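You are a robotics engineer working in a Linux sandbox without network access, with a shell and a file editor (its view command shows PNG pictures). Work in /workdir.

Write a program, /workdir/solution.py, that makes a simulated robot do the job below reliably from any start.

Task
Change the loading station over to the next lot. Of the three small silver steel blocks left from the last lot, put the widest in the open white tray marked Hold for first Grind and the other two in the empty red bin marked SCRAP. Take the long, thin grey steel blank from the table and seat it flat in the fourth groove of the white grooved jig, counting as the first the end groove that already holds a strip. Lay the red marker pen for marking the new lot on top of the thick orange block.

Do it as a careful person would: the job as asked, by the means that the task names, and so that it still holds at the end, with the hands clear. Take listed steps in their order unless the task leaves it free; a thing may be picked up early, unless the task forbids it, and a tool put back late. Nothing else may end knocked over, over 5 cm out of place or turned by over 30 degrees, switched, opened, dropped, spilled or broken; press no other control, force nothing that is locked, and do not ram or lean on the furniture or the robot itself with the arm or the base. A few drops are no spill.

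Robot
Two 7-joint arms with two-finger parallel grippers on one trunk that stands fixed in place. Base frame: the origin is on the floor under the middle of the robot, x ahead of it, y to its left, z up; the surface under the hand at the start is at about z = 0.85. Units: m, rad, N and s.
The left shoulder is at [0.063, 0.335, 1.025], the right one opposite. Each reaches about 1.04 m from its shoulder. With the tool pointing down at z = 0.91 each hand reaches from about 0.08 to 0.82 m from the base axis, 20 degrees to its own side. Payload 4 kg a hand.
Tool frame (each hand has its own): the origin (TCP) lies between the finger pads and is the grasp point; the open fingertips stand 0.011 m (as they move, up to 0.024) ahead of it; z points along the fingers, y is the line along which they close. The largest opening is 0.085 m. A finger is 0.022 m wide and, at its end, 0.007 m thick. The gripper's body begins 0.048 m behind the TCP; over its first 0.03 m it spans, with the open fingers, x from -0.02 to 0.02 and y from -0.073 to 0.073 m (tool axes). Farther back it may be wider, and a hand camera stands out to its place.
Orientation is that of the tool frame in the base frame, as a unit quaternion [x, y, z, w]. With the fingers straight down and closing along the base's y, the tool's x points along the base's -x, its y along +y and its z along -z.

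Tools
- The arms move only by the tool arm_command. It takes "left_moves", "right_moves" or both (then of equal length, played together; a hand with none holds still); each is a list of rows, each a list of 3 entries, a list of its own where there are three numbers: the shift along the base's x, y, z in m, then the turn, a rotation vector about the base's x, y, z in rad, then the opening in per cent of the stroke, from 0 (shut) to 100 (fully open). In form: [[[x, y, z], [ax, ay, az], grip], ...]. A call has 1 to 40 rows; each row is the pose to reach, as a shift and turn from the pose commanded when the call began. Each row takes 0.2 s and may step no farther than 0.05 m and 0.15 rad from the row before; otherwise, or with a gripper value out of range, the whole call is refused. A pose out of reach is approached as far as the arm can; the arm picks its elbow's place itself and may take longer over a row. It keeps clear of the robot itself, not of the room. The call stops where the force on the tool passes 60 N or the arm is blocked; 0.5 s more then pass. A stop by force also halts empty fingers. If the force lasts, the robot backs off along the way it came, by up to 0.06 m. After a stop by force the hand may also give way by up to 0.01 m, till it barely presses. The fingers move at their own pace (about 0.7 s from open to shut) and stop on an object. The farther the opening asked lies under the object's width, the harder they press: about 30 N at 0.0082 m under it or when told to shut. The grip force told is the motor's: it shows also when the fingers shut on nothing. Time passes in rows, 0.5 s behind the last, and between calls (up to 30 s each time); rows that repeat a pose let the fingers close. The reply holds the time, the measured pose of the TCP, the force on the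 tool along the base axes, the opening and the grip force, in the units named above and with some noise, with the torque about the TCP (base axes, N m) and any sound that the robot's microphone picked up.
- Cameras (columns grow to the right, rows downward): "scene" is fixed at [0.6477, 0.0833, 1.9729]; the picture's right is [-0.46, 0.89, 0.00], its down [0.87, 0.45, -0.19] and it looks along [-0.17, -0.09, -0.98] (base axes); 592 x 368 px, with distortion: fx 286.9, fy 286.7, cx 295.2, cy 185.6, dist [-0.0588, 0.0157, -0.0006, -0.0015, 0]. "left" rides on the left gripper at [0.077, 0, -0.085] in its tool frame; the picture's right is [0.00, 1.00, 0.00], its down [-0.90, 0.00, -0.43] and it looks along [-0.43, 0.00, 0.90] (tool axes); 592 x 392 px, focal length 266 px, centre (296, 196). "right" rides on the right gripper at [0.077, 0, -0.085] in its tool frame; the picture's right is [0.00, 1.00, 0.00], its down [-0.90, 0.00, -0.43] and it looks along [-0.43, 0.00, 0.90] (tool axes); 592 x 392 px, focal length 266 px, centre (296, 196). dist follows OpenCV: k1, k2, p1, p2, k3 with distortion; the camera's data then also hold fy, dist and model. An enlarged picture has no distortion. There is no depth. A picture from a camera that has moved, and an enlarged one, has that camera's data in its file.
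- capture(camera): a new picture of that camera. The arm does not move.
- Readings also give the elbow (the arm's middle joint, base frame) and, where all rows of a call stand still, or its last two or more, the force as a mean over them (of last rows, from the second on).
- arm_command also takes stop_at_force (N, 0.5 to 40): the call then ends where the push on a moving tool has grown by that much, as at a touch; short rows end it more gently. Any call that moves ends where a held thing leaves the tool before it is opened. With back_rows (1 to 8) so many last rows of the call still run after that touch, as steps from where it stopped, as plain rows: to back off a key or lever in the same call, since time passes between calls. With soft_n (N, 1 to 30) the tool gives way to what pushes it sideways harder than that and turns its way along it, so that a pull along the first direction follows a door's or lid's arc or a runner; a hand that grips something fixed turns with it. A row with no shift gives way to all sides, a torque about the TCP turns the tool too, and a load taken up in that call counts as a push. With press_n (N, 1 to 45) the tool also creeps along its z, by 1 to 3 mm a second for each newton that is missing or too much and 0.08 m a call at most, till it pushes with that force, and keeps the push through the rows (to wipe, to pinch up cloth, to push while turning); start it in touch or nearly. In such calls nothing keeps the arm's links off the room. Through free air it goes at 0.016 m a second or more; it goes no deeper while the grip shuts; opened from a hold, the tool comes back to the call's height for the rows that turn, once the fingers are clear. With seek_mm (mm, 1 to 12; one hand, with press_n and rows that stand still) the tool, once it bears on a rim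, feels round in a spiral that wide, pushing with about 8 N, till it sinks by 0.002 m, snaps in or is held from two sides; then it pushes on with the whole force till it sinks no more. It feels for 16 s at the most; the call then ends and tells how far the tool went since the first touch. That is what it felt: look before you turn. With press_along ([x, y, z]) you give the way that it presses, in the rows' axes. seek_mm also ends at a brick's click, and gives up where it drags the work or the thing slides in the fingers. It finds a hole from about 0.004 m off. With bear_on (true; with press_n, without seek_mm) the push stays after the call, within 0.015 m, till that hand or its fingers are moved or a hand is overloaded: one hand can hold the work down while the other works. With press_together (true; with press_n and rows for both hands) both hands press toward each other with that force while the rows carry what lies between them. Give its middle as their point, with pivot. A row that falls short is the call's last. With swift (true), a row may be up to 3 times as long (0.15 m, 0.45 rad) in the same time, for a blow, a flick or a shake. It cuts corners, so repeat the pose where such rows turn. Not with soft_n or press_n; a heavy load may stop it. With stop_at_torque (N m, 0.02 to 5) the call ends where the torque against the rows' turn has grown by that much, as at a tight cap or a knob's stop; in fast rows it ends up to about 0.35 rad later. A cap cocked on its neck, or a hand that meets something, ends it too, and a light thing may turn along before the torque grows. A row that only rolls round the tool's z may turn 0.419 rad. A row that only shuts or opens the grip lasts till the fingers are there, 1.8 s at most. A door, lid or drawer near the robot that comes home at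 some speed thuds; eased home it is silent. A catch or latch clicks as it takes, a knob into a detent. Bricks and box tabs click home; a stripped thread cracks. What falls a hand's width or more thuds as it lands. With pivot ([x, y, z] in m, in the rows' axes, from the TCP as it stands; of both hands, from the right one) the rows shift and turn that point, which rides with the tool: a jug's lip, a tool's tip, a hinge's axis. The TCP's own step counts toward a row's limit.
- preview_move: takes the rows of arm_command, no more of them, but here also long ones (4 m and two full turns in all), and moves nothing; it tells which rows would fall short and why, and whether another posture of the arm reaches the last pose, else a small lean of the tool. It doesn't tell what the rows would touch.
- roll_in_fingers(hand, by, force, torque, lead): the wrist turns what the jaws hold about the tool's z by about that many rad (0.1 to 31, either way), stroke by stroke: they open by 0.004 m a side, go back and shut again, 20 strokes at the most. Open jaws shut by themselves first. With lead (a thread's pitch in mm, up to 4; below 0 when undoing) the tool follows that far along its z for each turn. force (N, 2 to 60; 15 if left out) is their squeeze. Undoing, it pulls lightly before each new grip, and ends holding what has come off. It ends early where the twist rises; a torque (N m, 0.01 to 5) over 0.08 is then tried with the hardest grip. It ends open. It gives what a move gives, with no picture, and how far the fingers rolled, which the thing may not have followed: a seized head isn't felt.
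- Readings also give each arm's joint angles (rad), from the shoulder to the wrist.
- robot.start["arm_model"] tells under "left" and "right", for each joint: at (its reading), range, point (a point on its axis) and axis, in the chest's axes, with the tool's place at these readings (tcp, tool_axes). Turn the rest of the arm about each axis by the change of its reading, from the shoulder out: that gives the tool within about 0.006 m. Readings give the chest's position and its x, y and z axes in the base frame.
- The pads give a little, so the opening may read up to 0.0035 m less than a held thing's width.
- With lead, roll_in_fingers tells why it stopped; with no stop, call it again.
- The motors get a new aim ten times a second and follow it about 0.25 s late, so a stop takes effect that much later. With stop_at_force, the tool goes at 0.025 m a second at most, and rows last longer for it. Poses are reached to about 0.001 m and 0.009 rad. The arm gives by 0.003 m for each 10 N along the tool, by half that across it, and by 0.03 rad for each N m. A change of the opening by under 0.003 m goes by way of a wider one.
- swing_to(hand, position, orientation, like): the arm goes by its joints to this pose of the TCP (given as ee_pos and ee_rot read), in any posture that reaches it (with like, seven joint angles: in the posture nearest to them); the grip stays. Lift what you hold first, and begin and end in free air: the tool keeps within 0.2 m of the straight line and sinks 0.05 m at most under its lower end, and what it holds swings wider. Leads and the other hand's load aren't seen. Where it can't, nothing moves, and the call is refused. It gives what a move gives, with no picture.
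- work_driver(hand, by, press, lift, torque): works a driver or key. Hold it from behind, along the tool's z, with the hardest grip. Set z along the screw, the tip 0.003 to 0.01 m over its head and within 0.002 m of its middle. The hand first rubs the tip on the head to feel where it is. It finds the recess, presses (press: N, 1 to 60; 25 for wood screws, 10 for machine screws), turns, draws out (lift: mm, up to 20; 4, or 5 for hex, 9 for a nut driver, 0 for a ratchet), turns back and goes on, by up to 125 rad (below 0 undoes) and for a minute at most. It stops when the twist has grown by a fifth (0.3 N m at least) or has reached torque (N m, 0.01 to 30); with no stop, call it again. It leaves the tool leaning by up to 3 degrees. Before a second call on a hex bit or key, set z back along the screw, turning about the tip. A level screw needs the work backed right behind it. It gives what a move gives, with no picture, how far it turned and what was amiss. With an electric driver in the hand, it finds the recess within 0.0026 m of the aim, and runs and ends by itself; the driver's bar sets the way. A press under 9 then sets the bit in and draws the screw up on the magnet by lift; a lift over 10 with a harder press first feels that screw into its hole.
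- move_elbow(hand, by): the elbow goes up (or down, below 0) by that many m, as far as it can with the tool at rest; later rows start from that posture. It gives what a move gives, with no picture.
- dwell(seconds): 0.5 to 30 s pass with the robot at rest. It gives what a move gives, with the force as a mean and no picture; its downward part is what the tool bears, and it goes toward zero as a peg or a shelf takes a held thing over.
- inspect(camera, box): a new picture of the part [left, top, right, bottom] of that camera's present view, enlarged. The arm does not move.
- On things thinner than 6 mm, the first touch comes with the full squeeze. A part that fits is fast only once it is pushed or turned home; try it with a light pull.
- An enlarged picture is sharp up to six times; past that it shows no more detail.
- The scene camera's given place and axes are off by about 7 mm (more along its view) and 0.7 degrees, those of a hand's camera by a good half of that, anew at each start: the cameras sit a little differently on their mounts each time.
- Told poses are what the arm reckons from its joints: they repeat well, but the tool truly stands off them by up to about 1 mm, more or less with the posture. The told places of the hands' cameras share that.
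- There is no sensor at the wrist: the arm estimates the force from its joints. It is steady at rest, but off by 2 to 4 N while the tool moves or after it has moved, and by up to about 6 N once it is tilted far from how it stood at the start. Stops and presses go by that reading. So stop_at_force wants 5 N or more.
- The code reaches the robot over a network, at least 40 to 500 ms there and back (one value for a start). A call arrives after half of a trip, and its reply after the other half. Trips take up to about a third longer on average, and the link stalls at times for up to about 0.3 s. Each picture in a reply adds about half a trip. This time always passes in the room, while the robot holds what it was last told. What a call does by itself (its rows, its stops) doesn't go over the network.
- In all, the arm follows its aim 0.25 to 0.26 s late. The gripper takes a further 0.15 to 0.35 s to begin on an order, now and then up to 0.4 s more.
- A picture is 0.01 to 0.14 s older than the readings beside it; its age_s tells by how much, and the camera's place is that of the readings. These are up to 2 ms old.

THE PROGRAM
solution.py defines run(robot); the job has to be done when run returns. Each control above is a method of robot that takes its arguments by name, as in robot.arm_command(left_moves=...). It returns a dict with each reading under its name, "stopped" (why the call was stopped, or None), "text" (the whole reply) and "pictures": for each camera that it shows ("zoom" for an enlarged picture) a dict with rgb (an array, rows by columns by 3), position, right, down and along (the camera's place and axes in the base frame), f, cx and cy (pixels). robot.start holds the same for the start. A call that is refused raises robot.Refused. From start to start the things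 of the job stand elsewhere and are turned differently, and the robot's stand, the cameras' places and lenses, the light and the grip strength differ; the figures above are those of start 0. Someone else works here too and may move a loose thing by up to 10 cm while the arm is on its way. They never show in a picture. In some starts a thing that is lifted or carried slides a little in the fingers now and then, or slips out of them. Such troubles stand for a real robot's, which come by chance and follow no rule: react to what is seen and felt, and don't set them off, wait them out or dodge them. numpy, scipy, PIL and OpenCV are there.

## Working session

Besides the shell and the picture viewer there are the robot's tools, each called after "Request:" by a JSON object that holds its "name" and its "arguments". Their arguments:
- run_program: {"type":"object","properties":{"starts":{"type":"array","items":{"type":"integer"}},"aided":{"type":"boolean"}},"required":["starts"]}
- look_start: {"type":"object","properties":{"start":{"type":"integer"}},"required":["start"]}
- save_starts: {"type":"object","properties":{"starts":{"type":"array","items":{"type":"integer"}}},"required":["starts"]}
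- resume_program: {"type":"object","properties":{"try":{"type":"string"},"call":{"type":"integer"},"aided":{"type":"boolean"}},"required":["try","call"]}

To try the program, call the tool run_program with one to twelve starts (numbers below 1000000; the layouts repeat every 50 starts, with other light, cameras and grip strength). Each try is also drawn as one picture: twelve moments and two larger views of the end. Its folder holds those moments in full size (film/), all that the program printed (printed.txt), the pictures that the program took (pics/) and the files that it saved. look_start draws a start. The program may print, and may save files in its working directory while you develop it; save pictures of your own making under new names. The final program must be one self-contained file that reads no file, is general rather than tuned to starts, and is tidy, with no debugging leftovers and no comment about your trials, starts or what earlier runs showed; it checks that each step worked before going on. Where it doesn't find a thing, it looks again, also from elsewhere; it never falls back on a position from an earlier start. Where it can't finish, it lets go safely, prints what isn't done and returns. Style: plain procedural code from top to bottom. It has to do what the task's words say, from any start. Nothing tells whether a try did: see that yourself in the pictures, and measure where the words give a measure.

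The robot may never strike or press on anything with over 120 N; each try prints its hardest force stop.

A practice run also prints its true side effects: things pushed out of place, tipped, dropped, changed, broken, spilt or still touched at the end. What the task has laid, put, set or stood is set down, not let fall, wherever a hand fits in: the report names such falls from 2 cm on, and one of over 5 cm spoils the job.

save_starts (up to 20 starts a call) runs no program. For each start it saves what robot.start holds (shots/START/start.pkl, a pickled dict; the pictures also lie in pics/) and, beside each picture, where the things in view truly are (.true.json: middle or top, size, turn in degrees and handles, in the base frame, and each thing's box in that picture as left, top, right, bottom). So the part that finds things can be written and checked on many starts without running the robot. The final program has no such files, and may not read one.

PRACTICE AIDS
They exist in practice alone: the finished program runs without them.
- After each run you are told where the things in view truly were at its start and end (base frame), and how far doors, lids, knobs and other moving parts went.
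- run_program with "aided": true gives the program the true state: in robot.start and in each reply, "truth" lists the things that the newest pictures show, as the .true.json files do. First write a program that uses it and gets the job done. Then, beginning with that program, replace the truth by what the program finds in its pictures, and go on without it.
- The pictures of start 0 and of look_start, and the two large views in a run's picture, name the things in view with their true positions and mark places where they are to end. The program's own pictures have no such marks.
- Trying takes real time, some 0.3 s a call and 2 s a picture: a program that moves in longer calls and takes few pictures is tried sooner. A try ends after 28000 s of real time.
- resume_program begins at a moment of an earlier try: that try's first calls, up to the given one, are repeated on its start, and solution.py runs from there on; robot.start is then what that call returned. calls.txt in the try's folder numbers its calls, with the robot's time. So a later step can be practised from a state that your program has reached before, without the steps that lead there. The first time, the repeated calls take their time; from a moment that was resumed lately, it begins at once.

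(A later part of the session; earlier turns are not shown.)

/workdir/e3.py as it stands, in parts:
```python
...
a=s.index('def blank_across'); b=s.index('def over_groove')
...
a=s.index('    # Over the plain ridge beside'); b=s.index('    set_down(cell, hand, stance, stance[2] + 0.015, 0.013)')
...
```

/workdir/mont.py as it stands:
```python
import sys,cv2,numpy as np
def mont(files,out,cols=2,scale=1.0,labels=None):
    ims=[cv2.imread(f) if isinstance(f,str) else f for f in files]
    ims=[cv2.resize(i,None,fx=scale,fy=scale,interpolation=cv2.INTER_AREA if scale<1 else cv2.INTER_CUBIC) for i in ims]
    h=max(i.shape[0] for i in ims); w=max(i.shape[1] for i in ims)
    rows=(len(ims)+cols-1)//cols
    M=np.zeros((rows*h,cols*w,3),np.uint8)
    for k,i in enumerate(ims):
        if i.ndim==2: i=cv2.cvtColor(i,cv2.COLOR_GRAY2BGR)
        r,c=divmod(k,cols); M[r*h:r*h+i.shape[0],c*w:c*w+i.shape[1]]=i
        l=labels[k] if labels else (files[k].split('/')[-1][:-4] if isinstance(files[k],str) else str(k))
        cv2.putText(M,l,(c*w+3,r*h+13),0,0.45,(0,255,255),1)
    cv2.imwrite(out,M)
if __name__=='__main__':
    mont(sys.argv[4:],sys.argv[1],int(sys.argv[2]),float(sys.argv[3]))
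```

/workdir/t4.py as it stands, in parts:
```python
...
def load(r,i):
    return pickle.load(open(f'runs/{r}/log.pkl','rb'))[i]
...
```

```bash
cd /workdir && cat p_fit.py p_vision.py
```

```text
def outline(view, name, pose, base):
    """Points on a thing's edges in its own frame, each with a second point just ahead of it."""
    shape = SHAPES[name]
    if "corners" in shape:
        corners = np.array(shape["corners"])
        pixels = project(view, place(pose, corners) + [0, 0, base])
        hull = corners[cv2.convexHull(np.float32(pixels), clockwise=True, returnPoints=False)[:, 0]]
        edges = [edge for edge in zip(hull, np.roll(hull, -1, axis=0)) if min(edge[0][2], edge[1][2]) >= shape["above"]]
    else:
        edges = np.array(shape["edges"])
    points, ahead = [], []
    for start, end in edges:
        length = np.linalg.norm(end - start)
        count = int(np.clip(length / 0.004, 4, 30))
        points.append(start + (end - start) * (np.arange(count)[:, None] + 0.5) / count + [0, 0, base])
        ahead.append(points[-1] + (end - start) * 0.001 / length)
    return np.vstack(points), np.vstack(ahead)


def trace(view, name, pose, base, reach):
    """Looks for the thing's edges within reach of where the pose puts them."""
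    shape = SHAPES[name]
    image = colours(view["rgb"])[shape["layer"]] if "layer" in shape else view["grey"]
    points, ahead = outline(view, name, pose, base)
    pixels = project(view, place(pose, points))
    along = unit(project(view, place(pose, ahead)) - pixels)
    normal = along[:, ::-1] * [1, -1]
    scale = view["f"] / np.maximum((place(pose, points) - view["position"]) @ view["axes"][:, 2], 0.05)
    span = max(reach * np.median(scale), 1.5)
    offsets = np.arange(-np.ceil(span) - 3, np.ceil(span) + 3.1, 0.25)
    profiles = sample(image, pixels[:, None, None] + normal[:, None, None] * offsets[:, None, None]
                      + along[:, None, None] * np.arange(-3, 4)[:, None]).mean(2)
    slopes = 4 * gaussian_filter1d(profiles, 3, axis=1, order=1)
    slopes = slopes * shape["sign"] if "sign" in shape else abs(slopes)
    peaks = (slopes >= np.roll(slopes, 1, 1)) & (slopes > np.roll(slopes, -1, 1)) & (abs(offsets) <= span)
    best = (slopes * peaks * np.exp(-(offsets / span) ** 2)).argmax(1).clip(1, len(offsets) - 2)
    rows = np.arange(len(best))
    before, peak, after = (slopes[rows, best + k] for k in (-1, 0, 1))
    offset = offsets[best] + 0.125 * (before - after) / np.minimum(before - 2 * peak + after, -1e-9)
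    shown = in_view(view, pixels, 4)
    strong = peak > (0.05 if "layer" in shape else 0.012)
    found = shown & peaks[rows, best] & strong
    return {"points": points[found], "pixels": (pixels + normal * offset[:, None])[found],
            "normal": normal[found], "scale": scale[found], "shown": shown.sum(), "count": len(shown)}


def misfit(view, pose, edges):
    """How far each traced edge point lies from the model's edge."""
    shift = project(view, place(pose, edges["points"])) - edges["pixels"]
    return (shift * edges["normal"]).sum(1) / edges["scale"]


def fit(view, name, pose, base=TABLE, reaches=None):
    """Moves the pose till the model's edges lie on the picture's. Also gives the share that does."""
    for reach in reaches or SHAPES[name]["reach"]:
        edges, start = trace(view, name, pose, base, reach), pose
        if len(edges["points"]) < 8:
            return pose, 0.0
        pose = least_squares(lambda p: np.r_[misfit(view, p, edges), (p - start) * [0.05, 0.05, 0.002]] / reach,
                             start, loss="cauchy", f_scale=0.3, x_scale=[0.001, 0.001, 0.01], max_nfev=20).x
    close = abs(misfit(view, pose, edges)) < np.maximum(reach / 2, 0.6 / edges["scale"])
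    return pose, close.sum() / max(edges["shown"], 0.6 * edges["count"])


def sharpness(view, pose, z, axis, run, offsets):
    """How sharp an edge runs along one of a thing's axes, over the run, at each of the offsets from that axis."""
    pieces = int((run[1] - run[0]) / 0.012) + 1
    along, across = np.meshgrid(np.linspace(*run, 12 * pieces), offsets, indexing="ij")
    points = np.dstack([along, across][::1 - 2 * axis] + [np.full(along.shape, z)])
    grey = sample(view["grey"], project(view, place(pose, points))).reshape(pieces, 12, -1).mean(1)
    slopes = 4 * abs(gaussian_filter1d(grey, 3, order=1) - gaussian_filter1d(grey, 10, order=1))
    return np.exp(np.log(slopes + 0.01).mean(0)) - 0.01


def opposite_edges(view, pose, levels, axis, run, gap, reach):
    """Finds the two edges of a bar that lie a gap apart: gives their merit, middle and strengths, and the noise."""
    step = np.linalg.norm([*pose[:2], levels[0]] - view["position"]) / view["f"] / 4
    half, free = round(gap / 2 / step), int(reach / step) + 1
    offsets = step * np.arange(-half - free - 24, half + free + 25)
    top, foot = (sharpness(view, pose, z, axis, run, offsets) for z in levels)
    camera = local(pose, view["position"])[1 - axis]
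    middles = np.arange(half + 24, len(offsets) - half - 24)
    strengths = [maximum_filter1d(np.hypot(top, 0.7 * foot) if side * camera > gap / 2 + 0.02 else abs(top), 3)
                 [middles + side * half] for side in (-1, 1)]
    noise = np.quantile(top, 0.25) + 0.0005
    merit = gaussian_filter1d(np.log(strengths[0] + noise) + np.log(strengths[1] + noise), 1)
    best = merit.argmax()
    return merit[best], offsets[middles[best]], sorted(strength[best] for strength in strengths), noise


def fit_bar(view, names, pose, base, reach=0.008):
    """Fits the likeliest of some steel bars of one length near the pose. Gives (score, name, pose)."""
    length, _, height = SHAPES[names[0]]["size"]
    levels, end = (base + height, base), length / 2
    for turns in np.outer([0.002, 0.0005], np.arange(-4, 5)) / length:
        (_, shift, sides, noise), name, yaw = max(
            ((opposite_edges(view, pose + [0, 0, turn], levels, 0, (0.003 - end, end - 0.003),
                             SHAPES[name]["size"][1], reach), name, pose[2] + turn)
             for turn in turns for name in names), key=lambda option: option[0][0])
        pose = np.r_[place([*pose[:2], yaw], [0, shift, 0])[:2], yaw]
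        half = SHAPES[name]["size"][1] / 2
        _, shift, ends, _ = opposite_edges(view, pose, levels, 1, (0.001 - half, half - 0.001), length, reach)
        pose, reach = np.r_[place(pose, [shift, 0, 0])[:2], yaw], 0.003
    offsets = np.arange(-0.02, 0.02, np.linalg.norm([*pose[:2], base] - view["position"]) / view["f"] / 4)
    beyond = [sharpness(view, pose, levels[0], 0, run, offsets) for run in (
        (end + 0.008, end + 0.016), (-end - 0.016, -end - 0.008))]
    runs_on = max(min(edge[abs(offsets - y) < 0.0015].max() for y in (-half, half)) for edge in beyond)
    doubt = 3 * noise + 0.03 * sides[1]
    middle = place(pose, np.linspace([0.003 - end, 0, levels[0]], [end - 0.003, 0, levels[0]], 30))
    grey = colour_along(view, "plain", middle).mean()
    return grey * np.sqrt(sides[0] / (sides[0] + doubt + runs_on) * ends[0] / (ends[0] + doubt)), name, pose


def fit_leaning(view, pose):
    """Follows a blank up from its lower end. Gives a score, its pose and its slope."""
    length, width, height = SHAPES["blank"]["size"]
    foot = place(pose, [-length / 2, 0, TABLE])
    camera = view["position"] - foot

    def follow(slope, turn):
        yaw = pose[2] + turn + np.arctan(local(pose, view["position"])[1] / camera[2] * np.tan(slope))
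        axes = Rotation.from_euler("ZY", [yaw, -slope]).as_matrix()
        level = {**view, "position": camera @ axes, "axes": axes.T @ view["axes"]}
        return *opposite_edges(level, np.zeros(3), (height, 0), 0, (0.003, length - 0.012), width, 0.003), level, yaw

    slope, turn = 0.3, 0.0
    for rise, swing in ((0.1, 0.008), (0.04, 0.003), (0.02, 0.001)):
        turn = max(turn + swing * np.arange(-8, 9), key=lambda turn: follow(slope, turn)[0])
        slope = max(slope + rise * np.arange(-4, 5), key=lambda slope: follow(slope, turn)[0])
    _, shift, sides, noise, level, yaw = follow(slope, turn)
    grey = colour_along(level, "plain", np.linspace([0.003, shift, height], [length - 0.012, shift, height], 30)).mean()
    pose = np.r_[place([*foot[:2], yaw], [length / 2, shift, 0])[:2], yaw]
    return grey * sides[0] / (sides[0] + 3 * noise + 0.03 * sides[1]), pose, slope


def across_channel(view, jig):
    """The pose of a blank that bridges the jig's red cross channel, or None."""
    (length, width, height), step = SHAPES["blank"]["size"], 0.00025
    along, across = np.meshgrid(np.linspace(-0.007, 0.007, 8), np.arange(-0.16, 0.055, step))
    levels, bridges = [GROOVE_FLOOR + height] * 2, []
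    for slope in np.arange(-0.8, 0.81, 0.02):
        pixels = project(view, place(jig, np.dstack([along, across + slope * along, 0 * along + levels[0]])))
        red, green, _ = np.moveaxis(sample(view["rgb"], pixels), -1, 0)
        rise = gaussian_filter1d(((red - green) / (red + 5)).mean(1), 2, order=1) * in_view(view, pixels, 1).all(1)
        half = round(width / 2 * np.hypot(1, slope) / step)
        merit = np.sqrt(np.maximum(-rise[:-2 * half], 0) * np.maximum(rise[2 * half:], 0))
        bridges.append((merit.max(), across[merit.argmax() + half, 0], np.arctan(slope)))
    merit, y, turn = max(bridges)
    if merit < 0.015:
        return None
    pose = max((np.r_[place(jig, [0, y, 0])[:2], jig[2] + turn + more] for more in np.arange(-0.08, 0.081, 0.004)),
               key=lambda pose: opposite_edges(view, pose, levels, 0, (-0.06, 0.06), width, 0.0003)[0])
    shift = opposite_edges(view, pose, levels, 1, (0.002 - width / 2, width / 2 - 0.002), length, 0.03)[1]
    return np.r_[place(pose, [shift, 0, 0])[:2], pose[2]]


def detect(view, names, centre, half, base=TABLE, count=8):
    """The best matches for things of one kind near the centre, as (score, name, pose)."""
    matches = []
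    for score, name, pose in search(view, names, centre, half, base, count):
        if name in STEEL:
            sharp, name, pose = fit_bar(view, names, pose, base)
            matches.append((sharp * np.sqrt(score), name, pose))
            continue
        for flip in (0, np.pi) if name == "bin" else (0,):
            fitted, share = fit(view, name, pose + [0, 0, flip], base)
            matches.append((np.sqrt(share * score), name, fitted))
    return best_apart(matches, SHAPES[names[0]]["apart"], count)


def calibrate(views, poses):
    """Fits the camera's true place on its mount, and the jig's pose, to views of the jig.

    Also gives the share of the jig's edges that then lie where they should."""
    def errors(values):
        misses = np.concatenate([misfit(mounted(view, values[:6]), values[6:], edges)
                                 for view, edges in zip(views, traced)]) / (0.3 * reach)
        return np.r_[np.sign(misses) * np.sqrt(np.log1p(misses ** 2)), 4 * values[:6] / MOUNT_ERROR]

    values = np.r_[np.zeros(6), poses[0]]
    for reach in (0.012, 0.008, 0.004, 0.002, 0.001):
        traced = [trace(view, "jig", pose, TABLE, reach) for view, pose in zip(views, poses)]
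        values = least_squares(errors, values, x_scale=0.001, max_nfev=30).x
        views, poses = [mounted(view, values[:6]) for view in views], [values[6:]] * len(views)
    return values[:6], values[6:], min(fit(view, "jig", values[6:], reaches=[0.001])[1] for view in views)
# ---------------------------------------------------------------- pictures

def unit(vectors):
    return vectors / np.linalg.norm(vectors, axis=-1, keepdims=True)


def wrapped(angle, near, period=2 * np.pi):
    return near + (angle - near + period / 2) % period - period / 2


def place(pose, points):
    """Points of a thing's own frame in the base frame; pose is (x, y, yaw)."""
    c, s = np.cos(pose[2]), np.sin(pose[2])
    return np.asarray(points, float) @ [[c, s, 0], [-s, c, 0], [0, 0, 1]] + [pose[0], pose[1], 0]


def local(pose, points):
    """Where points of the base frame lie in a thing's own frame (x and y)."""
    c, s = np.cos(pose[2]), np.sin(pose[2])
    return (np.asarray(points, float)[..., :2] - pose[:2]) @ [[c, -s], [s, c]]


def relative(frame, pose):
    """A pose in a thing's own frame, with its ends not told apart."""
    return np.r_[local(frame, pose), wrapped(pose[2] - frame[2], 0, np.pi)]


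def alike(pose, other, distance, turn):
    difference = relative(pose, other)
    return np.linalg.norm(difference[:2]) < distance and abs(difference[2]) < turn


def mounted(view, mount):
    """The view with its told place corrected by a shift and a turn in the camera's axes."""
    position, axes = view["told"]
    return {**view, "position": position + axes @ mount[:3],
            "axes": axes @ Rotation.from_rotvec(mount[3:]).as_matrix()}


def make_view(picture, mount):
    axes = np.column_stack([picture["right"], picture["down"], picture["along"]])
    rgb = picture["rgb"].astype(np.float32)
    return mounted({"rgb": cv2.GaussianBlur(rgb, (0, 0), 0.8), "free": np.ones(rgb.shape[:2], np.uint8),
                    "grey": np.log(rgb @ np.float32([0.2, 0.5, 0.3]) + 20),
                    "told": (np.array(picture["position"]), Rotation.from_matrix(axes).as_matrix()),
                    "f": picture["f"], "centre": np.array([picture["cx"], picture["cy"]])}, mount)


def project(view, points):
    rays = (np.asarray(points, float) - view["position"]) @ view["axes"]
    return view["centre"] + view["f"] * rays[..., :2] / np.maximum(rays[..., 2:], 1e-3)


def masked(view, bodies):
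    """The view without what these bodies, given by their corners, cover."""
    free = view["free"].copy()
    for corners in bodies:
        cv2.fillConvexPoly(free, cv2.convexHull(np.int32(project(view, corners).clip(-2e4, 2e4))), 0)
    return {**view, "free": free}


def sample(image, pixels):
    flat = (pixels - 0.5).astype(np.float32).reshape(len(pixels), -1, 2)
    values = cv2.remap(image, flat, None, cv2.INTER_LINEAR, borderMode=cv2.BORDER_REPLICATE)
    return values.reshape(pixels.shape[:-1] + image.shape[2:])


def in_view(view, pixels, border):
    inside = (pixels > border).all(-1) & (pixels < np.array(view["free"].shape[::-1]) - border).all(-1)
    return inside & (sample(view["free"], pixels) > 0).reshape(inside.shape)


def difference(view, pose, earlier, earlier_pose, z):
    """The view, less the brightness that an earlier one showed on the same points of a thing's top."""
    pixels = np.dstack(np.indices(view["free"].shape)[::-1]) + 0.5
    rays = np.insert((pixels - view["centre"]) / view["f"], 2, 1, axis=2) @ view["axes"].T
    points = view["position"] + rays * (z - view["position"][2]) / np.minimum(rays[..., 2:], -0.01)
    pixels = project(earlier, place(earlier_pose, np.insert(local(pose, points), 2, z, axis=2)))
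    before = sample(earlier["grey"], pixels)
    change = view["grey"] - before - np.median(view["grey"] - before)
    slack = 0.02 + 0.3 * cv2.morphologyEx(before, cv2.MORPH_GRADIENT, np.ones((3, 3)))
    return {**view, "grey": change - np.clip(change, -slack, slack), "free": view["free"] & in_view(earlier, pixels, 1)}


def ramp(values, low, high):
    return np.clip((values - low) / (high - low), 0, 1)


def colours(rgb):
    """How well each pixel fits the colours that the things are told apart by."""
    r, g, b = np.moveaxis(rgb, -1, 0)
    top = np.maximum(np.maximum(r, g), b) + 5
    saturation = 1 - (np.minimum(np.minimum(r, g), b) + 5) / top
    redness, yellowness = (r - g) / top, (g - b) / top
    return {"plain": ramp(saturation, 0.36, 0.24) * ramp(top, 45, 80),
            "warm": ramp(redness, 0.2, 0.35),
            "red": ramp(redness, 0.35, 0.5) * ramp(yellowness, 0.085, 0.045),
            "orange": ramp(redness, 0.3, 0.45) * ramp(yellowness, 0.03, 0.07) * ramp(top, 110, 150)}


def colour_along(view, layer, points):
    return colours(sample(view["rgb"], project(view, points)))[layer]


def search(view, shapes, centre, half, base=TABLE, count=8):
    """Matches shapes of one kind to the picture, seen from above, where they stand at the base height.

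    A shape's parts are rectangles, each of which should show an edge or a colour.
    Gives the best separate matches round the centre as (score, name, pose)."""
    kind, half = SHAPES[shapes[0]], np.asarray(half)
    cell, margin = kind["cell"], max(kind["size"]) / 2 + 0.02
    corner = np.asarray(centre[:2]) - half - margin
    xs, ys = (corner[i] + np.arange(0, 2 * (half[i] + margin), cell / 2) for i in (0, 1))
    pixels = project(view, np.stack(np.broadcast_arrays(xs[None], ys[:, None], base + kind["level"]), -1))
    seen = in_view(view, pixels, 1)
    if seen.sum() * cell ** 2 / 4 < kind["size"][0] * kind["size"][1] / 2:
        return []
    left, top, width, height = cv2.boundingRect(seen.astype(np.uint8))
    crop = np.s_[top:top + height // 2 * 2, left:left + width // 2 * 2]
    corner = np.array([xs[left], ys[top]]) + cell / 4
    size = np.array([width // 2, height // 2])
    rgb, grey, seen = (cv2.resize(image, size, interpolation=cv2.INTER_AREA) for image in (
        sample(view["rgb"], pixels[crop]), sample(view["grey"], pixels[crop]), np.float32(seen[crop])))
    sharp = cv2.GaussianBlur(grey, (0, 0), 0.6) - cv2.GaussianBlur(grey, (0, 0), 2.5)
    slope = np.hypot(*np.gradient(sharp))
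    noise = 0.004 + 0.8 * np.quantile(slope[seen > 0.9], 0.35)
    maps = {**colours(rgb), "calm": 1 / (1 + (cv2.blur(slope, (3, 3)) / (2.5 * noise)) ** 2)}
    needed = {part[0] for name in shapes for part in SHAPES[name]["parts"]}
    hidden = np.float32(0 if shapes[0] in STEEL else 0.3)
    maps = {name: maps[name] * seen + max(hidden, 0.4 if name == "calm" else 0.15) * (1 - seen)
            for name in needed & set(maps)}

    found = []
    for yaw in np.radians(np.arange(0, kind["period"], kind["step"])):
        turn = np.array([[np.cos(yaw), -np.sin(yaw)], [np.sin(yaw), np.cos(yaw)]])
        extent = np.int32(abs(turn.T) @ size)
        warp = np.c_[turn, size / 2 - turn @ extent / 2]
        turned = {name: cv2.warpAffine(image, warp, extent, flags=cv2.INTER_LINEAR | cv2.WARP_INVERSE_MAP)
                  for name, image in {**maps, "sharp": sharp, "seen": seen}.items()}
        shown = turned["seen"] > 0.9
        for name, dx, dy, run, across in (("side", 0, 1, (9, 1), (3, 1)), ("end", 1, 0, (1, 5), (1, 3))):
            if name in needed:
                edge = cv2.blur(cv2.Sobel(turned["sharp"], -1, dx, dy, ksize=1, scale=0.5), run) ** 2
                askew = cv2.blur(cv2.Sobel(turned["sharp"], -1, dy, dx, ksize=1, scale=0.5) ** 2, run)
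                edge /= cv2.dilate(edge, np.ones(across), iterations=3) + askew + (2 * noise) ** 2
                turned[name] = np.where(shown, cv2.dilate(edge, np.ones(across)), hidden)
                turned["no " + name] = 1 - turned[name]
            if name + " rim" in needed:
                ridge = -cv2.blur(cv2.Sobel(turned["sharp"], -1, 2 * dx, 2 * dy, ksize=1), run)
                ridge = cv2.dilate(np.maximum(ridge, 0), np.ones(across))
                turned[name + " rim"] = np.where(shown, ridge / (ridge + 2 * noise), hidden)
        pad = int(margin / cell) + 2
        logs = {}
        for name in shapes:
            total = np.zeros(extent[::-1], np.float32)
            for layer, u, v, length, breadth in SHAPES[name]["parts"]:
                window = (int(length / cell / 2) * 2 + 1, int(breadth / cell / 2) * 2 + 1)
                if (layer, window) not in logs:
                    mean = np.pad(cv2.blur(turned[layer], window), pad)
                    logs[layer, window] = np.log(np.maximum(mean, 0) + 0.03)
                column, row = pad + round(u / cell), pad + round(v / cell)
                total += logs[layer, window][row:row + extent[1], column:column + extent[0]]
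            total /= len(SHAPES[name]["parts"])
            peaks = (total == cv2.dilate(total, np.ones((9, 9)))) & (total > np.log(max(0.3, hidden + 0.06)))
            for row, column in np.argwhere(peaks):
                at = corner + cell * (warp @ [column, row, 1])
                if (abs(at - centre[:2]) <= half).all():
                    found.append((float(np.exp(total[row, column])), name, np.r_[at, yaw]))
    return best_apart(found, kind["apart"], count)


def best_apart(matches, apart, count):
    kept = []
    for match in sorted(matches, key=lambda match: -match[0]):
        if all(np.linalg.norm(match[2][:2] - other[2][:2]) > apart for other in kept):
            kept.append(match)
        if len(kept) == count:
            break
    return kept
```

```bash
cd /workdir && python - <<'E'
import pickle
L=pickle.load(open('runs/052_start1034/log.pkl','rb'))
print([(i,l['name']) for i,l in enumerate(L) if l.get('pic')][:8], L[4].keys())
import cv2
from mont import mont
ims=[cv2.imread(f'runs/052_start1034/pics/{n}.png') for n in ('005_left','008_left','011_left','014_left','001_right','019_right')]
mont(ims,'pics/a.png',2,1.0,['5','8','11','14','1r','19r'])
E
```

```text
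[(0, 'start'), (1, 'start'), (2, 'start'), (3, 'wide_views:'), (4, 'calibrate_hand:'), (5, 'calibrate_hand:'), (6, 'calibrate_hand:'), (7, 'calibrate_hand:')] dict_keys(['name', 'cam', 'pic', 'true', 'shown', 'things', 'station', 'hand'])
```

View /workdir/pics/a.png

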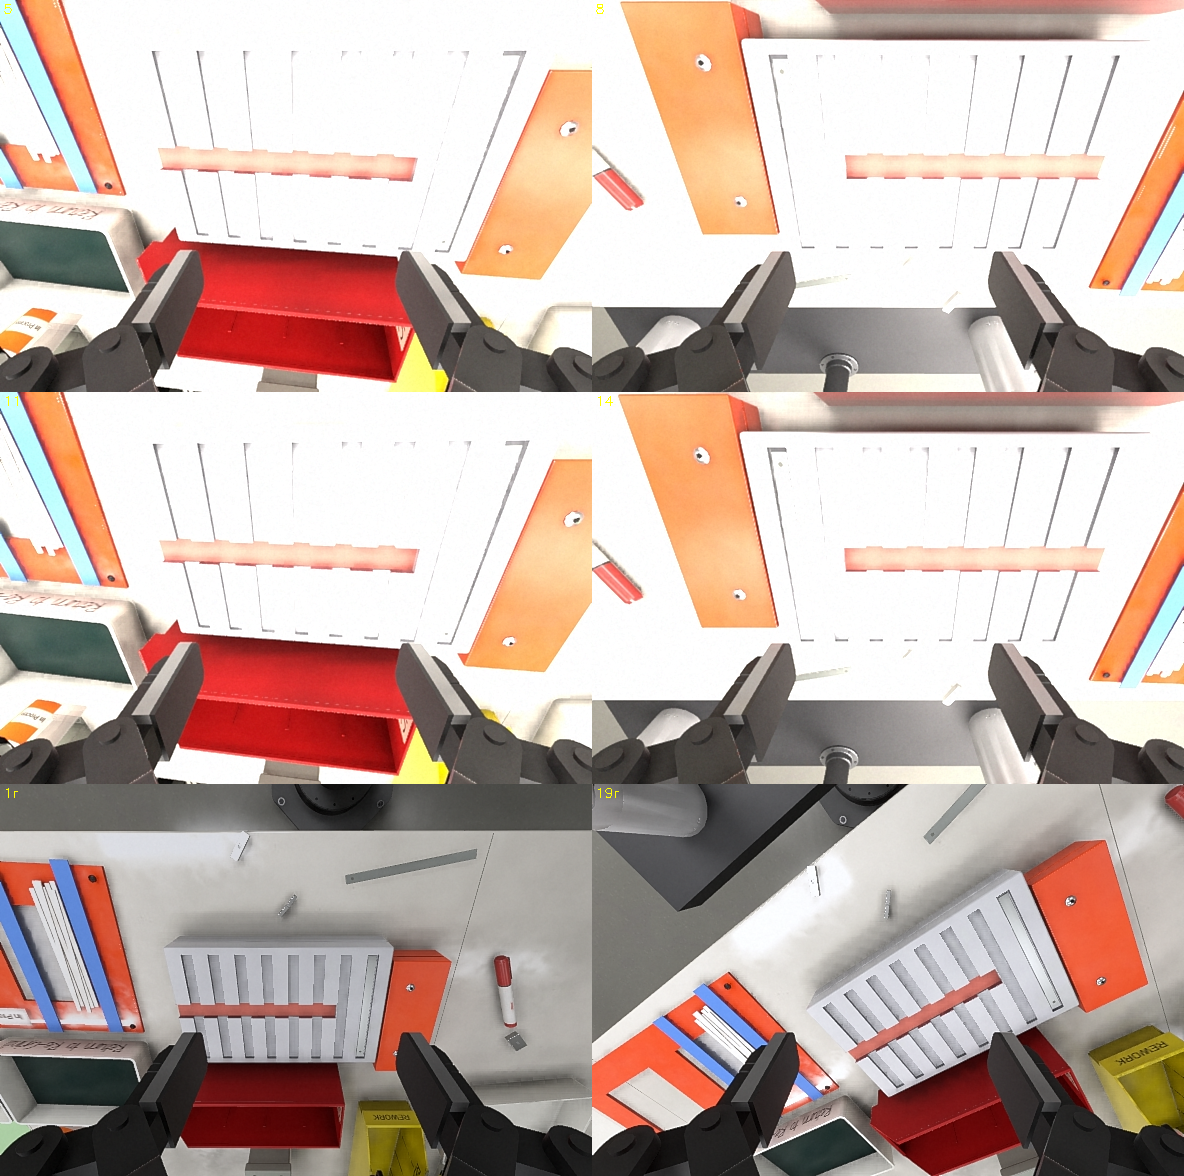

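```bash
cd /workdir && python - <<'E'
import cv2,glob,numpy as np,os
from mont import mont
ims=[cv2.imread(f'runs/052_start1034/pics/{n}.png') for n in ('000_left','000_right','000_scene','051_left')]
ims=[cv2.resize(i,(592,392)) for i in ims]
mont(ims,'pics/a.png',2,0.8,['0l','0r','0s','51l'])
rows={}
for d in sorted(glob.glob('runs/*')):
    s=int(d.split('start')[1])
    out=[]
    for h in ('left','right'):
        fs=sorted(glob.glob(d+f'/pics/*_{h}.png'))
        if len(fs)<4: break
        g0=cv2.imread(fs[0]).min(2)
        v=[(cv2.imread(f).min(2)) for f in fs[1:4]]
        out+= [int(np.median(g0)), int(np.mean([np.median(x[40:240,150:440]) for x in v])), round(float(np.mean([(x>=250).mean() for x in v])),2)]
    if len(out)==6: rows[s]=out
print(len(rows))
for s,o in sorted(rows.items(),key=lambda kv:-max(kv[1][1],kv[1][4]))[:14]: print(s,o)
print('...')
for s,o in sorted(rows.items(),key=lambda kv:min(kv[1][1],kv[1][4]))[:6]: print(s,o)
E
cat runs/052_start1034/pics/005_left.json; ls shots | wc -l
```

```text
101
1034 [252, 254, 0.5, 136, 192, 0.01]
1022 [186, 196, 0.0, 149, 223, 0.06]
85 [114, 220, 0.05, 110, 210, 0.04]
175 [130, 205, 0.01, 151, 212, 0.03]
38 [136, 182, 0.01, 115, 208, 0.04]
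122 [110, 182, 0.0, 103, 205, 0.01]
1026 [164, 205, 0.02, 140, 196, 0.01]
2 [108, 201, 0.01, 111, 176, 0.0]
80 [169, 196, 0.01, 158, 199, 0.02]
34 [173, 197, 0.02, 133, 193, 0.01]
1011 [115, 174, 0.0, 128, 197, 0.01]
5 [106, 171, 0.0, 128, 196, 0.0]
1030 [158, 180, 0.0, 127, 196, 0.01]
22 [94, 157, 0.0, 110, 195, 0.01]
...
1024 [129, 125, 0.0, 130, 165, 0.01]
1020 [85, 127, 0.0, 123, 146, 0.0]
10 [132, 129, 0.0, 132, 182, 0.01]
74 [126, 131, 0.0, 103, 164, 0.0]
37 [88, 131, 0.0, 83, 135, 0.0]
12 [114, 132, 0.0, 135, 161, 0.0]
{"position": [0.3897, -0.1486, 1.1251], "right": [0.0007, 0.9937, -0.1122], "down": [0.8584, 0.057, 0.5098], "along": [0.513, -0.0967, -0.8529], "f": 265.8, "cx": 296.0, "cy": 196.0, "age_s": 0.089}20
```

View /workdir/pics/a.png

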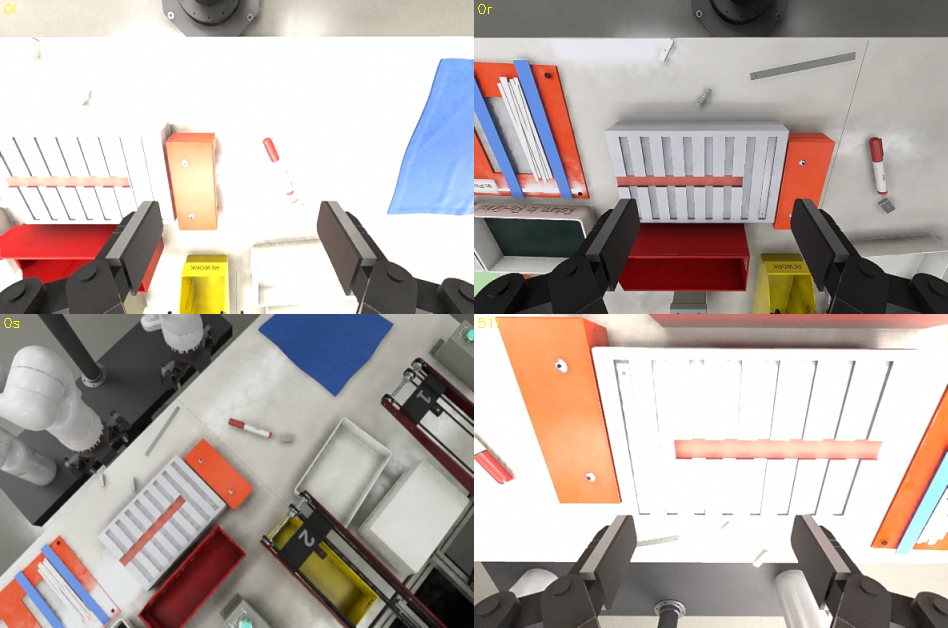

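Request:
{"name": "save_starts", "arguments": {"starts": [2000,2001,2002,2003,2004,2005,2006,2007,2008,2009,2010,2011,2012,2013,2014,2015,2016,2017,2018,2019]}}

```text
shots/2000: start.pkl, pics/000_scene.true.json, pics/000_right.true.json, pics/000_left.true.json
shots/2001: start.pkl, pics/000_scene.true.json, pics/000_right.true.json, pics/000_left.true.json
shots/2002: start.pkl, pics/000_scene.true.json, pics/000_right.true.json, pics/000_left.true.json
shots/2003: start.pkl, pics/000_scene.true.json, pics/000_right.true.json, pics/000_left.true.json
shots/2004: start.pkl, pics/000_scene.true.json, pics/000_right.true.json, pics/000_left.true.json
shots/2005: start.pkl, pics/000_scene.true.json, pics/000_right.true.json, pics/000_left.true.json
shots/2006: start.pkl, pics/000_scene.true.json, pics/000_right.true.json, pics/000_left.true.json
shots/2007: start.pkl, pics/000_scene.true.json, pics/000_right.true.json, pics/000_left.true.json
shots/2008: start.pkl, pics/000_scene.true.json, pics/000_right.true.json, pics/000_left.true.json
shots/2009: start.pkl, pics/000_scene.true.json, pics/000_right.true.json, pics/000_left.true.json
shots/2010: start.pkl, pics/000_scene.true.json, pics/000_right.true.json, pics/000_left.true.json
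shots/2011: start.pkl, pics/000_scene.true.json, pics/000_right.true.json, pics/000_left.true.json
shots/2012: start.pkl, pics/000_scene.true.json, pics/000_right.true.json, pics/000_left.true.json
shots/2013: start.pkl, pics/000_scene.true.json, pics/000_right.true.json, pics/000_left.true.json
shots/2014: start.pkl, pics/000_scene.true.json, pics/000_right.true.json, pics/000_left.true.json
shots/2015: start.pkl, pics/000_scene.true.json, pics/000_right.true.json, pics/000_left.true.json
shots/2016: start.pkl, pics/000_scene.true.json, pics/000_right.true.json, pics/000_left.true.json
shots/2017: start.pkl, pics/000_scene.true.json, pics/000_right.true.json, pics/000_left.true.json
shots/2018: start.pkl, pics/000_scene.true.json, pics/000_right.true.json, pics/000_left.true.json
shots/2019: start.pkl, pics/000_scene.true.json, pics/000_right.true.json, pics/000_left.true.json
```

```bash
cd /workdir && cat > expo.py <<'E'
import cv2,glob,numpy as np,os,sys
rows={}
for d in sorted(glob.glob('runs/*'))+sorted(glob.glob('shots/*')):
    s=int(d.split('start')[1]) if 'start' in d else int(d.split('/')[1])
    try:
        rows[s]=[int(np.quantile(cv2.imread(f'{d}/pics/000_{h}.png').mean(2),.6)) for h in ('left','right','scene')]
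    except Exception: pass
A=np.array(list(rows.values())); S=np.array(list(rows))
print(len(A))
for k,h in enumerate(('left','right','scene')):
    o=np.argsort(A[:,k]); print(h,np.quantile(A[:,k],[0,.05,.25,.5,.75,.95,1]),'top',[(int(S[i]),int(A[i,k])) for i in o[::-1][:8]],'low',[(int(S[i]),int(A[i,k])) for i in o[:4]])
if len(sys.argv)>1:
    for lay in range(50):
        print(lay,[(int(s),*rows[s][:2]) for s in rows if s%50==lay])
E
python expo.py 1
```

```text
121
left [114. 130. 141. 153. 165. 193. 254.] top [(1034, 254), (1022, 223), (34, 207), (1028, 198), (2004, 197), (1026, 193), (1031, 193), (80, 193)] low [(1025, 114), (37, 116), (11, 118), (2008, 125)]
right [115. 134. 150. 159. 169. 194. 210.] top [(69, 210), (2010, 203), (1022, 202), (175, 202), (1038, 199), (80, 194), (34, 194), (113, 193)] low [(1009, 115), (37, 118), (123, 130), (138, 131)]
scene [107. 113. 128. 140. 155. 168. 213.] top [(2014, 213), (23, 196), (175, 195), (1022, 192), (122, 185), (2004, 174), (1007, 168), (2007, 168)] low [(2009, 107), (10, 108), (1020, 110), (1032, 110)]
0 [(0, 153, 161), (1000, 157, 151), (2000, 138, 178)]
1 [(1, 135, 168), (51, 130, 140), (101, 133, 142), (1001, 149, 147), (2001, 159, 191)]
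2 [(2, 163, 171), (1002, 141, 171), (2002, 137, 140)]
3 [(3, 162, 165), (53, 153, 155), (1003, 157, 140), (2003, 145, 168)]
4 [(4, 174, 176), (1004, 157, 164), (1054, 150, 152), (2004, 197, 176)]
5 [(5, 155, 171), (1005, 139, 144), (2005, 153, 167)]
6 [(6, 141, 176), (1006, 147, 157), (2006, 139, 159)]
7 [(7, 166, 163), (107, 151, 144), (1007, 183, 166), (2007, 141, 151)]
8 [(8, 142, 161), (1008, 147, 161), (2008, 125, 150)]
9 [(9, 146, 157), (1009, 141, 115), (2009, 144, 150)]
10 [(10, 151, 162), (1010, 129, 156), (2010, 167, 203)]
11 [(11, 118, 145), (1011, 153, 173), (2011, 147, 162)]
12 [(12, 133, 154), (62, 184, 183), (1012, 163, 145), (2012, 181, 158)]
13 [(13, 158, 153), (113, 156, 193), (1013, 160, 180), (2013, 151, 168)]
14 [(14, 165, 187), (1014, 165, 154), (2014, 164, 182)]
15 [(15, 134, 164), (1015, 162, 154), (2015, 145, 156)]
16 [(16, 154, 163), (1016, 163, 162), (2016, 173, 169)]
17 [(17, 153, 149), (1017, 131, 137), (2017, 150, 150)]
18 [(18, 177, 165), (168, 157, 156), (1018, 164, 145), (2018, 185, 158)]
19 [(19, 133, 147), (69, 179, 210), (119, 154, 144), (1019, 150, 144), (2019, 161, 165)]
20 [(20, 168, 175), (1020, 129, 155)]
21 [(21, 172, 172), (71, 138, 148), (121, 147, 150), (1021, 167, 164)]
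22 [(22, 146, 172), (72, 172, 149), (122, 157, 159), (1022, 223, 202)]
23 [(23, 182, 167), (73, 145, 163), (123, 137, 130), (1023, 165, 178)]
24 [(24, 174, 161), (74, 152, 135), (1024, 148, 162)]
25 [(25, 138, 150), (75, 150, 159), (175, 190, 202), (1025, 114, 134)]
26 [(26, 142, 161), (1026, 193, 189)]
27 [(27, 141, 146), (1027, 140, 131)]
28 [(28, 145, 156), (1028, 198, 155)]
29 [(29, 131, 159), (1029, 139, 144)]
30 [(30, 143, 160), (80, 193, 194), (1030, 182, 162)]
31 [(31, 154, 144), (1031, 193, 180)]
32 [(32, 167, 161), (1032, 153, 155)]
33 [(33, 155, 159), (1033, 162, 163)]
34 [(34, 207, 194), (1034, 254, 172)]
35 [(35, 146, 135), (85, 167, 155), (1035, 183, 170)]
36 [(36, 151, 134), (186, 145, 164)]
37 [(37, 116, 118)]
38 [(38, 175, 178), (88, 133, 137), (138, 137, 131), (1038, 159, 199)]
39 [(39, 139, 159)]
40 []
41 []
42 []
43 []
44 []
45 []
46 []
47 []
48 []
49 [][ WARN:0@1.175] global loadsave.cpp:275 findDecoder imread_('runs/016_start0/pics/000_left.png'): can't open/read file: check file path/integrity
[ WARN:0@1.175] global loadsave.cpp:275 findDecoder imread_('runs/017_start0/pics/000_left.png'): can't open/read file: check file path/integrity
[ WARN:0@1.553] global loadsave.cpp:275 findDecoder imread_('runs/019_start5/pics/000_left.png'): can't open/read file: check file path/integrity
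[ WARN:0@1.743] global loadsave.cpp:275 findDecoder imread_('runs/022_start5/pics/000_left.png'): can't open/read file: check file path/integrity
[ WARN:0@1.743] global loadsave.cpp:275 findDecoder imread_('runs/023_start5/pics/000_left.png'): can't open/read file: check file path/integrity
[ WARN:0@1.743] global loadsave.cpp:275 findDecoder imread_('runs/024_start6/pics/000_left.png'): can't open/read file: check file path/integrity
[ WARN:0@2.752] global loadsave.cpp:275 findDecoder imread_('runs/034_start69/pics/000_left.png'): can't open/read file: check file path/integrity
[ WARN:0@2.752] global loadsave.cpp:275 findDecoder imread_('runs/035_start69/pics/000_left.png'): can't open/read file: check file path/integrity
[ WARN:0@2.752] global loadsave.cpp:275 findDecoder imread_('runs/036_start69/pics/000_left.png'): can't open/read file: check file path/integrity
[ WARN:0@2.752] global loadsave.cpp:275 findDecoder imread_('runs/037_start69/pics/000_left.png'): can't open/read file: check file path/integrity
```

```bash
cd /workdir && cat d_spy.py d_tell.py; python - <<'E'
import pickle
L=pickle.load(open('runs/052_start1033/log.pkl','rb'))
print([(i,l['name'],l['cam']) for i,l in enumerate(L)]); print(L[8]['hand'], L[8]['true'].keys())
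E
```

```text
import pickle, sys, time
NAME={'steel blank':'blank','marker pen':'marker','stop block':'orange block','scrap bin':'bin','parts tray':'tray','fourth jig groove':'jig'}
LOG=[]; OUT=open('say.txt','w'); J={}; TRUE={}
def say(*a): print(*a,file=OUT,flush=True)
def truths(truth):
    T={}
    for t in truth or []:
        if t['name']=='fourth jig groove': J['jig']=np.array(t['top'][:2])
    for t in truth or []:
        n=NAME.get(t['name'])
        if t['name']=='gauge block': n='block %d'%({49:5,54:10,64:20}.get(int(round(sum(t['size'])*1000)),0))
        if n=='tray' and 'jig' in J and np.linalg.norm(np.array(t['centre'][:2])-J['jig']-[0.27,0.42])>0.16: continue
        if n: T[n]=np.r_[t.get('centre',t.get('top'))[:2],np.radians(t['yaw']+(90 if n in('bin','jig','orange block') else 0)),t.get('foot_top_z',[0,0]),t.get('tilt',0)]
    return T
def err(n,p):
    if n not in TRUE: return ''
    d=local(TRUE[n],p)*1000
    return f'err {d[0]:.1f},{d[1]:.1f}mm {np.degrees(wrapped(p[2]-TRUE[n][2],0,np.pi)):.1f}deg'
class Spy:
    def __init__(s,r): s.r=r; s.start=r.start; s.Refused=r.Refused; s.n=0
    def tell(s,r,h,what):
        s.n+=1
        extra=[l[:70] for l in r['text'].split('\n') if not l.startswith(('left','right','chest','clock','truth'))]
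        say(f"#{s.n} {r['clock']} {h[0]} {what}",r[h+'_ee_pos'],'F',r[h+'_contact_force'],'gap',r[h+'_finger_gap'],r[h+'_gripper_force'],'j',np.round(r[h+'_joint angles'],1).tolist(),extra or '')
        return r
    def arm_command(s,**k):
        h='left' if 'left_moves' in k else 'right'
        return s.tell(s.r.arm_command(**k),h,f"{sys._getframe(3).f_code.co_name}/{sys._getframe(4).f_code.co_name}/{sys._getframe(5).f_code.co_name} {len(k[h+'_moves'])}r g{k[h+'_moves'][-1][2]:.0f}")
    def swing_to(s,**k): return s.tell(s.r.swing_to(**k),k['hand'],'SWING')
    def dwell(s,**k): s.n+=1; return s.r.dwell(**k)
    def shot(s,r,cam,key):
        s.n+=1; f=sys._getframe(3); f=f.f_back if f.f_code.co_name=="jig_views" else f; cell=J['cell']
        name=f.f_code.co_name+':'+str(f.f_locals.get('names',f.f_locals.get('target','')))
        T=truths(r.get('truth'))
        for n,p in T.items():
            if n in TRUE and np.linalg.norm(p[:2]-TRUE[n][:2])>0.004 and p[3]<0.8505 and TRUE[n][3]<0.8505: say('   MOVED',n,TRUE[n][:3].round(3),p[:3].round(3))
        TRUE.update(T)
        LOG.append(dict(name=name,cam=cam,pic=r['pictures'][key],true={n:p.copy() for n,p in TRUE.items()},shown=list(T),things={n:p.copy() for n,p in cell['things'].items()},station=cell.get('station'),
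            hand={k:(v.copy() if hasattr(v,'copy') else v) for k,v in cell[cam].items()} if cam in cell else None))
        say(f'#{s.n} PIC {len(LOG)-1} {cam} {name}')
        return r
    def capture(s,**k): return s.shot(s.r.capture(**k),k['camera'],k['camera'])
    def inspect(s,**k): return s.shot(s.r.inspect(**k),k['camera'],'zoom')
_run,_note,_seen,_back,_refit,_cal=run,note_reply,seen_near,back_off,refit_jig,calibrate_hand
def note_reply(cell,reply): J['cell']=cell; _note(cell,reply)
def seen_near(cell,view,names,centre,half,surface):
    t=time.process_time(); m=_seen(cell,view,names,centre,half,surface)
    say(f'   seen {names} on {surface} {time.process_time()-t:.1f}s:',' | '.join(f'{s:.2f} {n} {p.round(3).tolist()} {err(n,p)}' for s,n,p in m[:3]))
    return m
def back_off(cell): say('   TROUBLE',repr(sys.exc_info()[1])); _back(cell)
def refit_jig(cell,view,*a): 
    r=_refit(cell,view,*a); say('   jig',err('jig',cell['things']['jig'])); return r
def calibrate_hand(cell,hand):
    r=_cal(cell,hand); say('   CAL',hand,r,(cell[hand]['mount']*1000).round(1),err('jig',cell['things']['jig'])); return r
def telling(f):
    def g(*a,**k):
        r=f(*a,**k); say('   RESULT' if r or f.__name__=='put_aside' else '   TROUBLE RESULT',f.__name__,r); return r
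    return g
STEPS=[(*s[:-1],telling(s[-1])) for s in STEPS]
put_aside=telling(put_aside); still_there=telling(still_there)
_mb=blank_along
def blank_along(sights,load):
    r=_mb(sights,load); stance=sights[-1][1]
    say('   HELD',(r*[1000,1000,57.3]).round(2),'plan',(load['pose']*1000).round(1),'true',(relative(stance[[0,1,3]],TRUE['blank'])*[1000,1000,57.3]).round(2) if 'blank' in TRUE else '')
    return r
_play=play
def play(cell,hand,stances,**o):
    try: return _play(cell,hand,stances,**o)
    finally:
        d=cell[hand]['stance']-stances[-1]
        if 0: say('      miss',(np.r_[local([0,0,stances[-1][3]],d),d[2:]]*1000).round(1))
def run(robot):
    TRUE.update(truths(robot.start.get('truth')))
    LOG.extend(dict(name='start',cam=c,pic=p,true=dict(TRUE),shown=list(TRUE),things={},hand=None) for c,p in robot.start['pictures'].items())
    try: _run(Spy(robot))
    finally: pickle.dump(LOG,open('log.pkl','wb'))

_ds=do_step
def do_step(cell,names,*a):
    r=_ds(cell,names,*a); say('   STEP',names,'TROUBLE '+r if r else 'done'); return r
_take=take
def take(cell,hands,name,pose,surface):
    t=TRUE.get(name.replace('leaning ',''))
    say('   TAKE',name,surface,pose.round(3),'true',None if t is None else t.round(3)); return _take(cell,hands,name,pose,surface)
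[(0, 'start', 'scene'), (1, 'start', 'right'), (2, 'start', 'left'), (3, 'wide_views:', 'right'), (4, 'calibrate_hand:', 'left'), (5, 'calibrate_hand:', 'left'), (6, 'calibrate_hand:', 'right'), (7, 'calibrate_hand:', 'right'), (8, 'survey:', 'right'), (9, 'survey:', 'right'), (10, 'survey:', 'right'), (11, "look_closely:['bin']", 'right'), (12, "look_closely:['orange block']", 'right'), (13, 'face_screws:', 'right'), (14, "look_closely:['tray']", 'left'), (15, "find:['block 20']", 'left'), (16, "look_closely:['block 20']", 'left'), (17, 'bring:tray', 'left'), (18, 'put_in:tray', 'left'), (19, "find:['block 10', 'block 5']", 'right'), (20, "look_closely:['block 10', 'block 5']", 'right'), (21, 'bring:bin', 'right'), (22, 'put_in:bin', 'right'), (23, "find:['block 10', 'block 5']", 'right'), (24, "look_closely:['block 10', 'block 5']", 'right'), (25, 'bring:bin', 'right'), (26, 'put_in:bin', 'right'), (27, "find:['blank', 'leaning blank']", 'left'), (28, "look_closely:['blank', 'leaning blank']", 'right'), (29, 'bring:jig', 'right'), (30, 'seat_blank:jig', 'right'), (31, 'blank_is_seated:', 'right'), (32, "find:['marker']", 'left'), (33, "look_closely:['marker']", 'right'), (34, 'pick_up:', 'right'), (35, 'bring:orange block', 'right'), (36, "look_closely:['marker']", 'right')]
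{'opening': 0.085, 'load': None, 'mount': array([-0.00168182,  0.00260919, -0.00598168,  0.00298245,  0.00174114,
        0.00140189]), 'short of': [], 'stance': array([ 4.85643996e-01, -1.64999424e-01,  1.03690043e+00, -3.13359270e+00,
        5.99988600e-03,  2.39995440e-05]), 'gap': 0.0853} dict_keys(['block 5', 'bin', 'block 10', 'block 20', 'tray', 'blank', 'jig', 'marker', 'orange block'])
```

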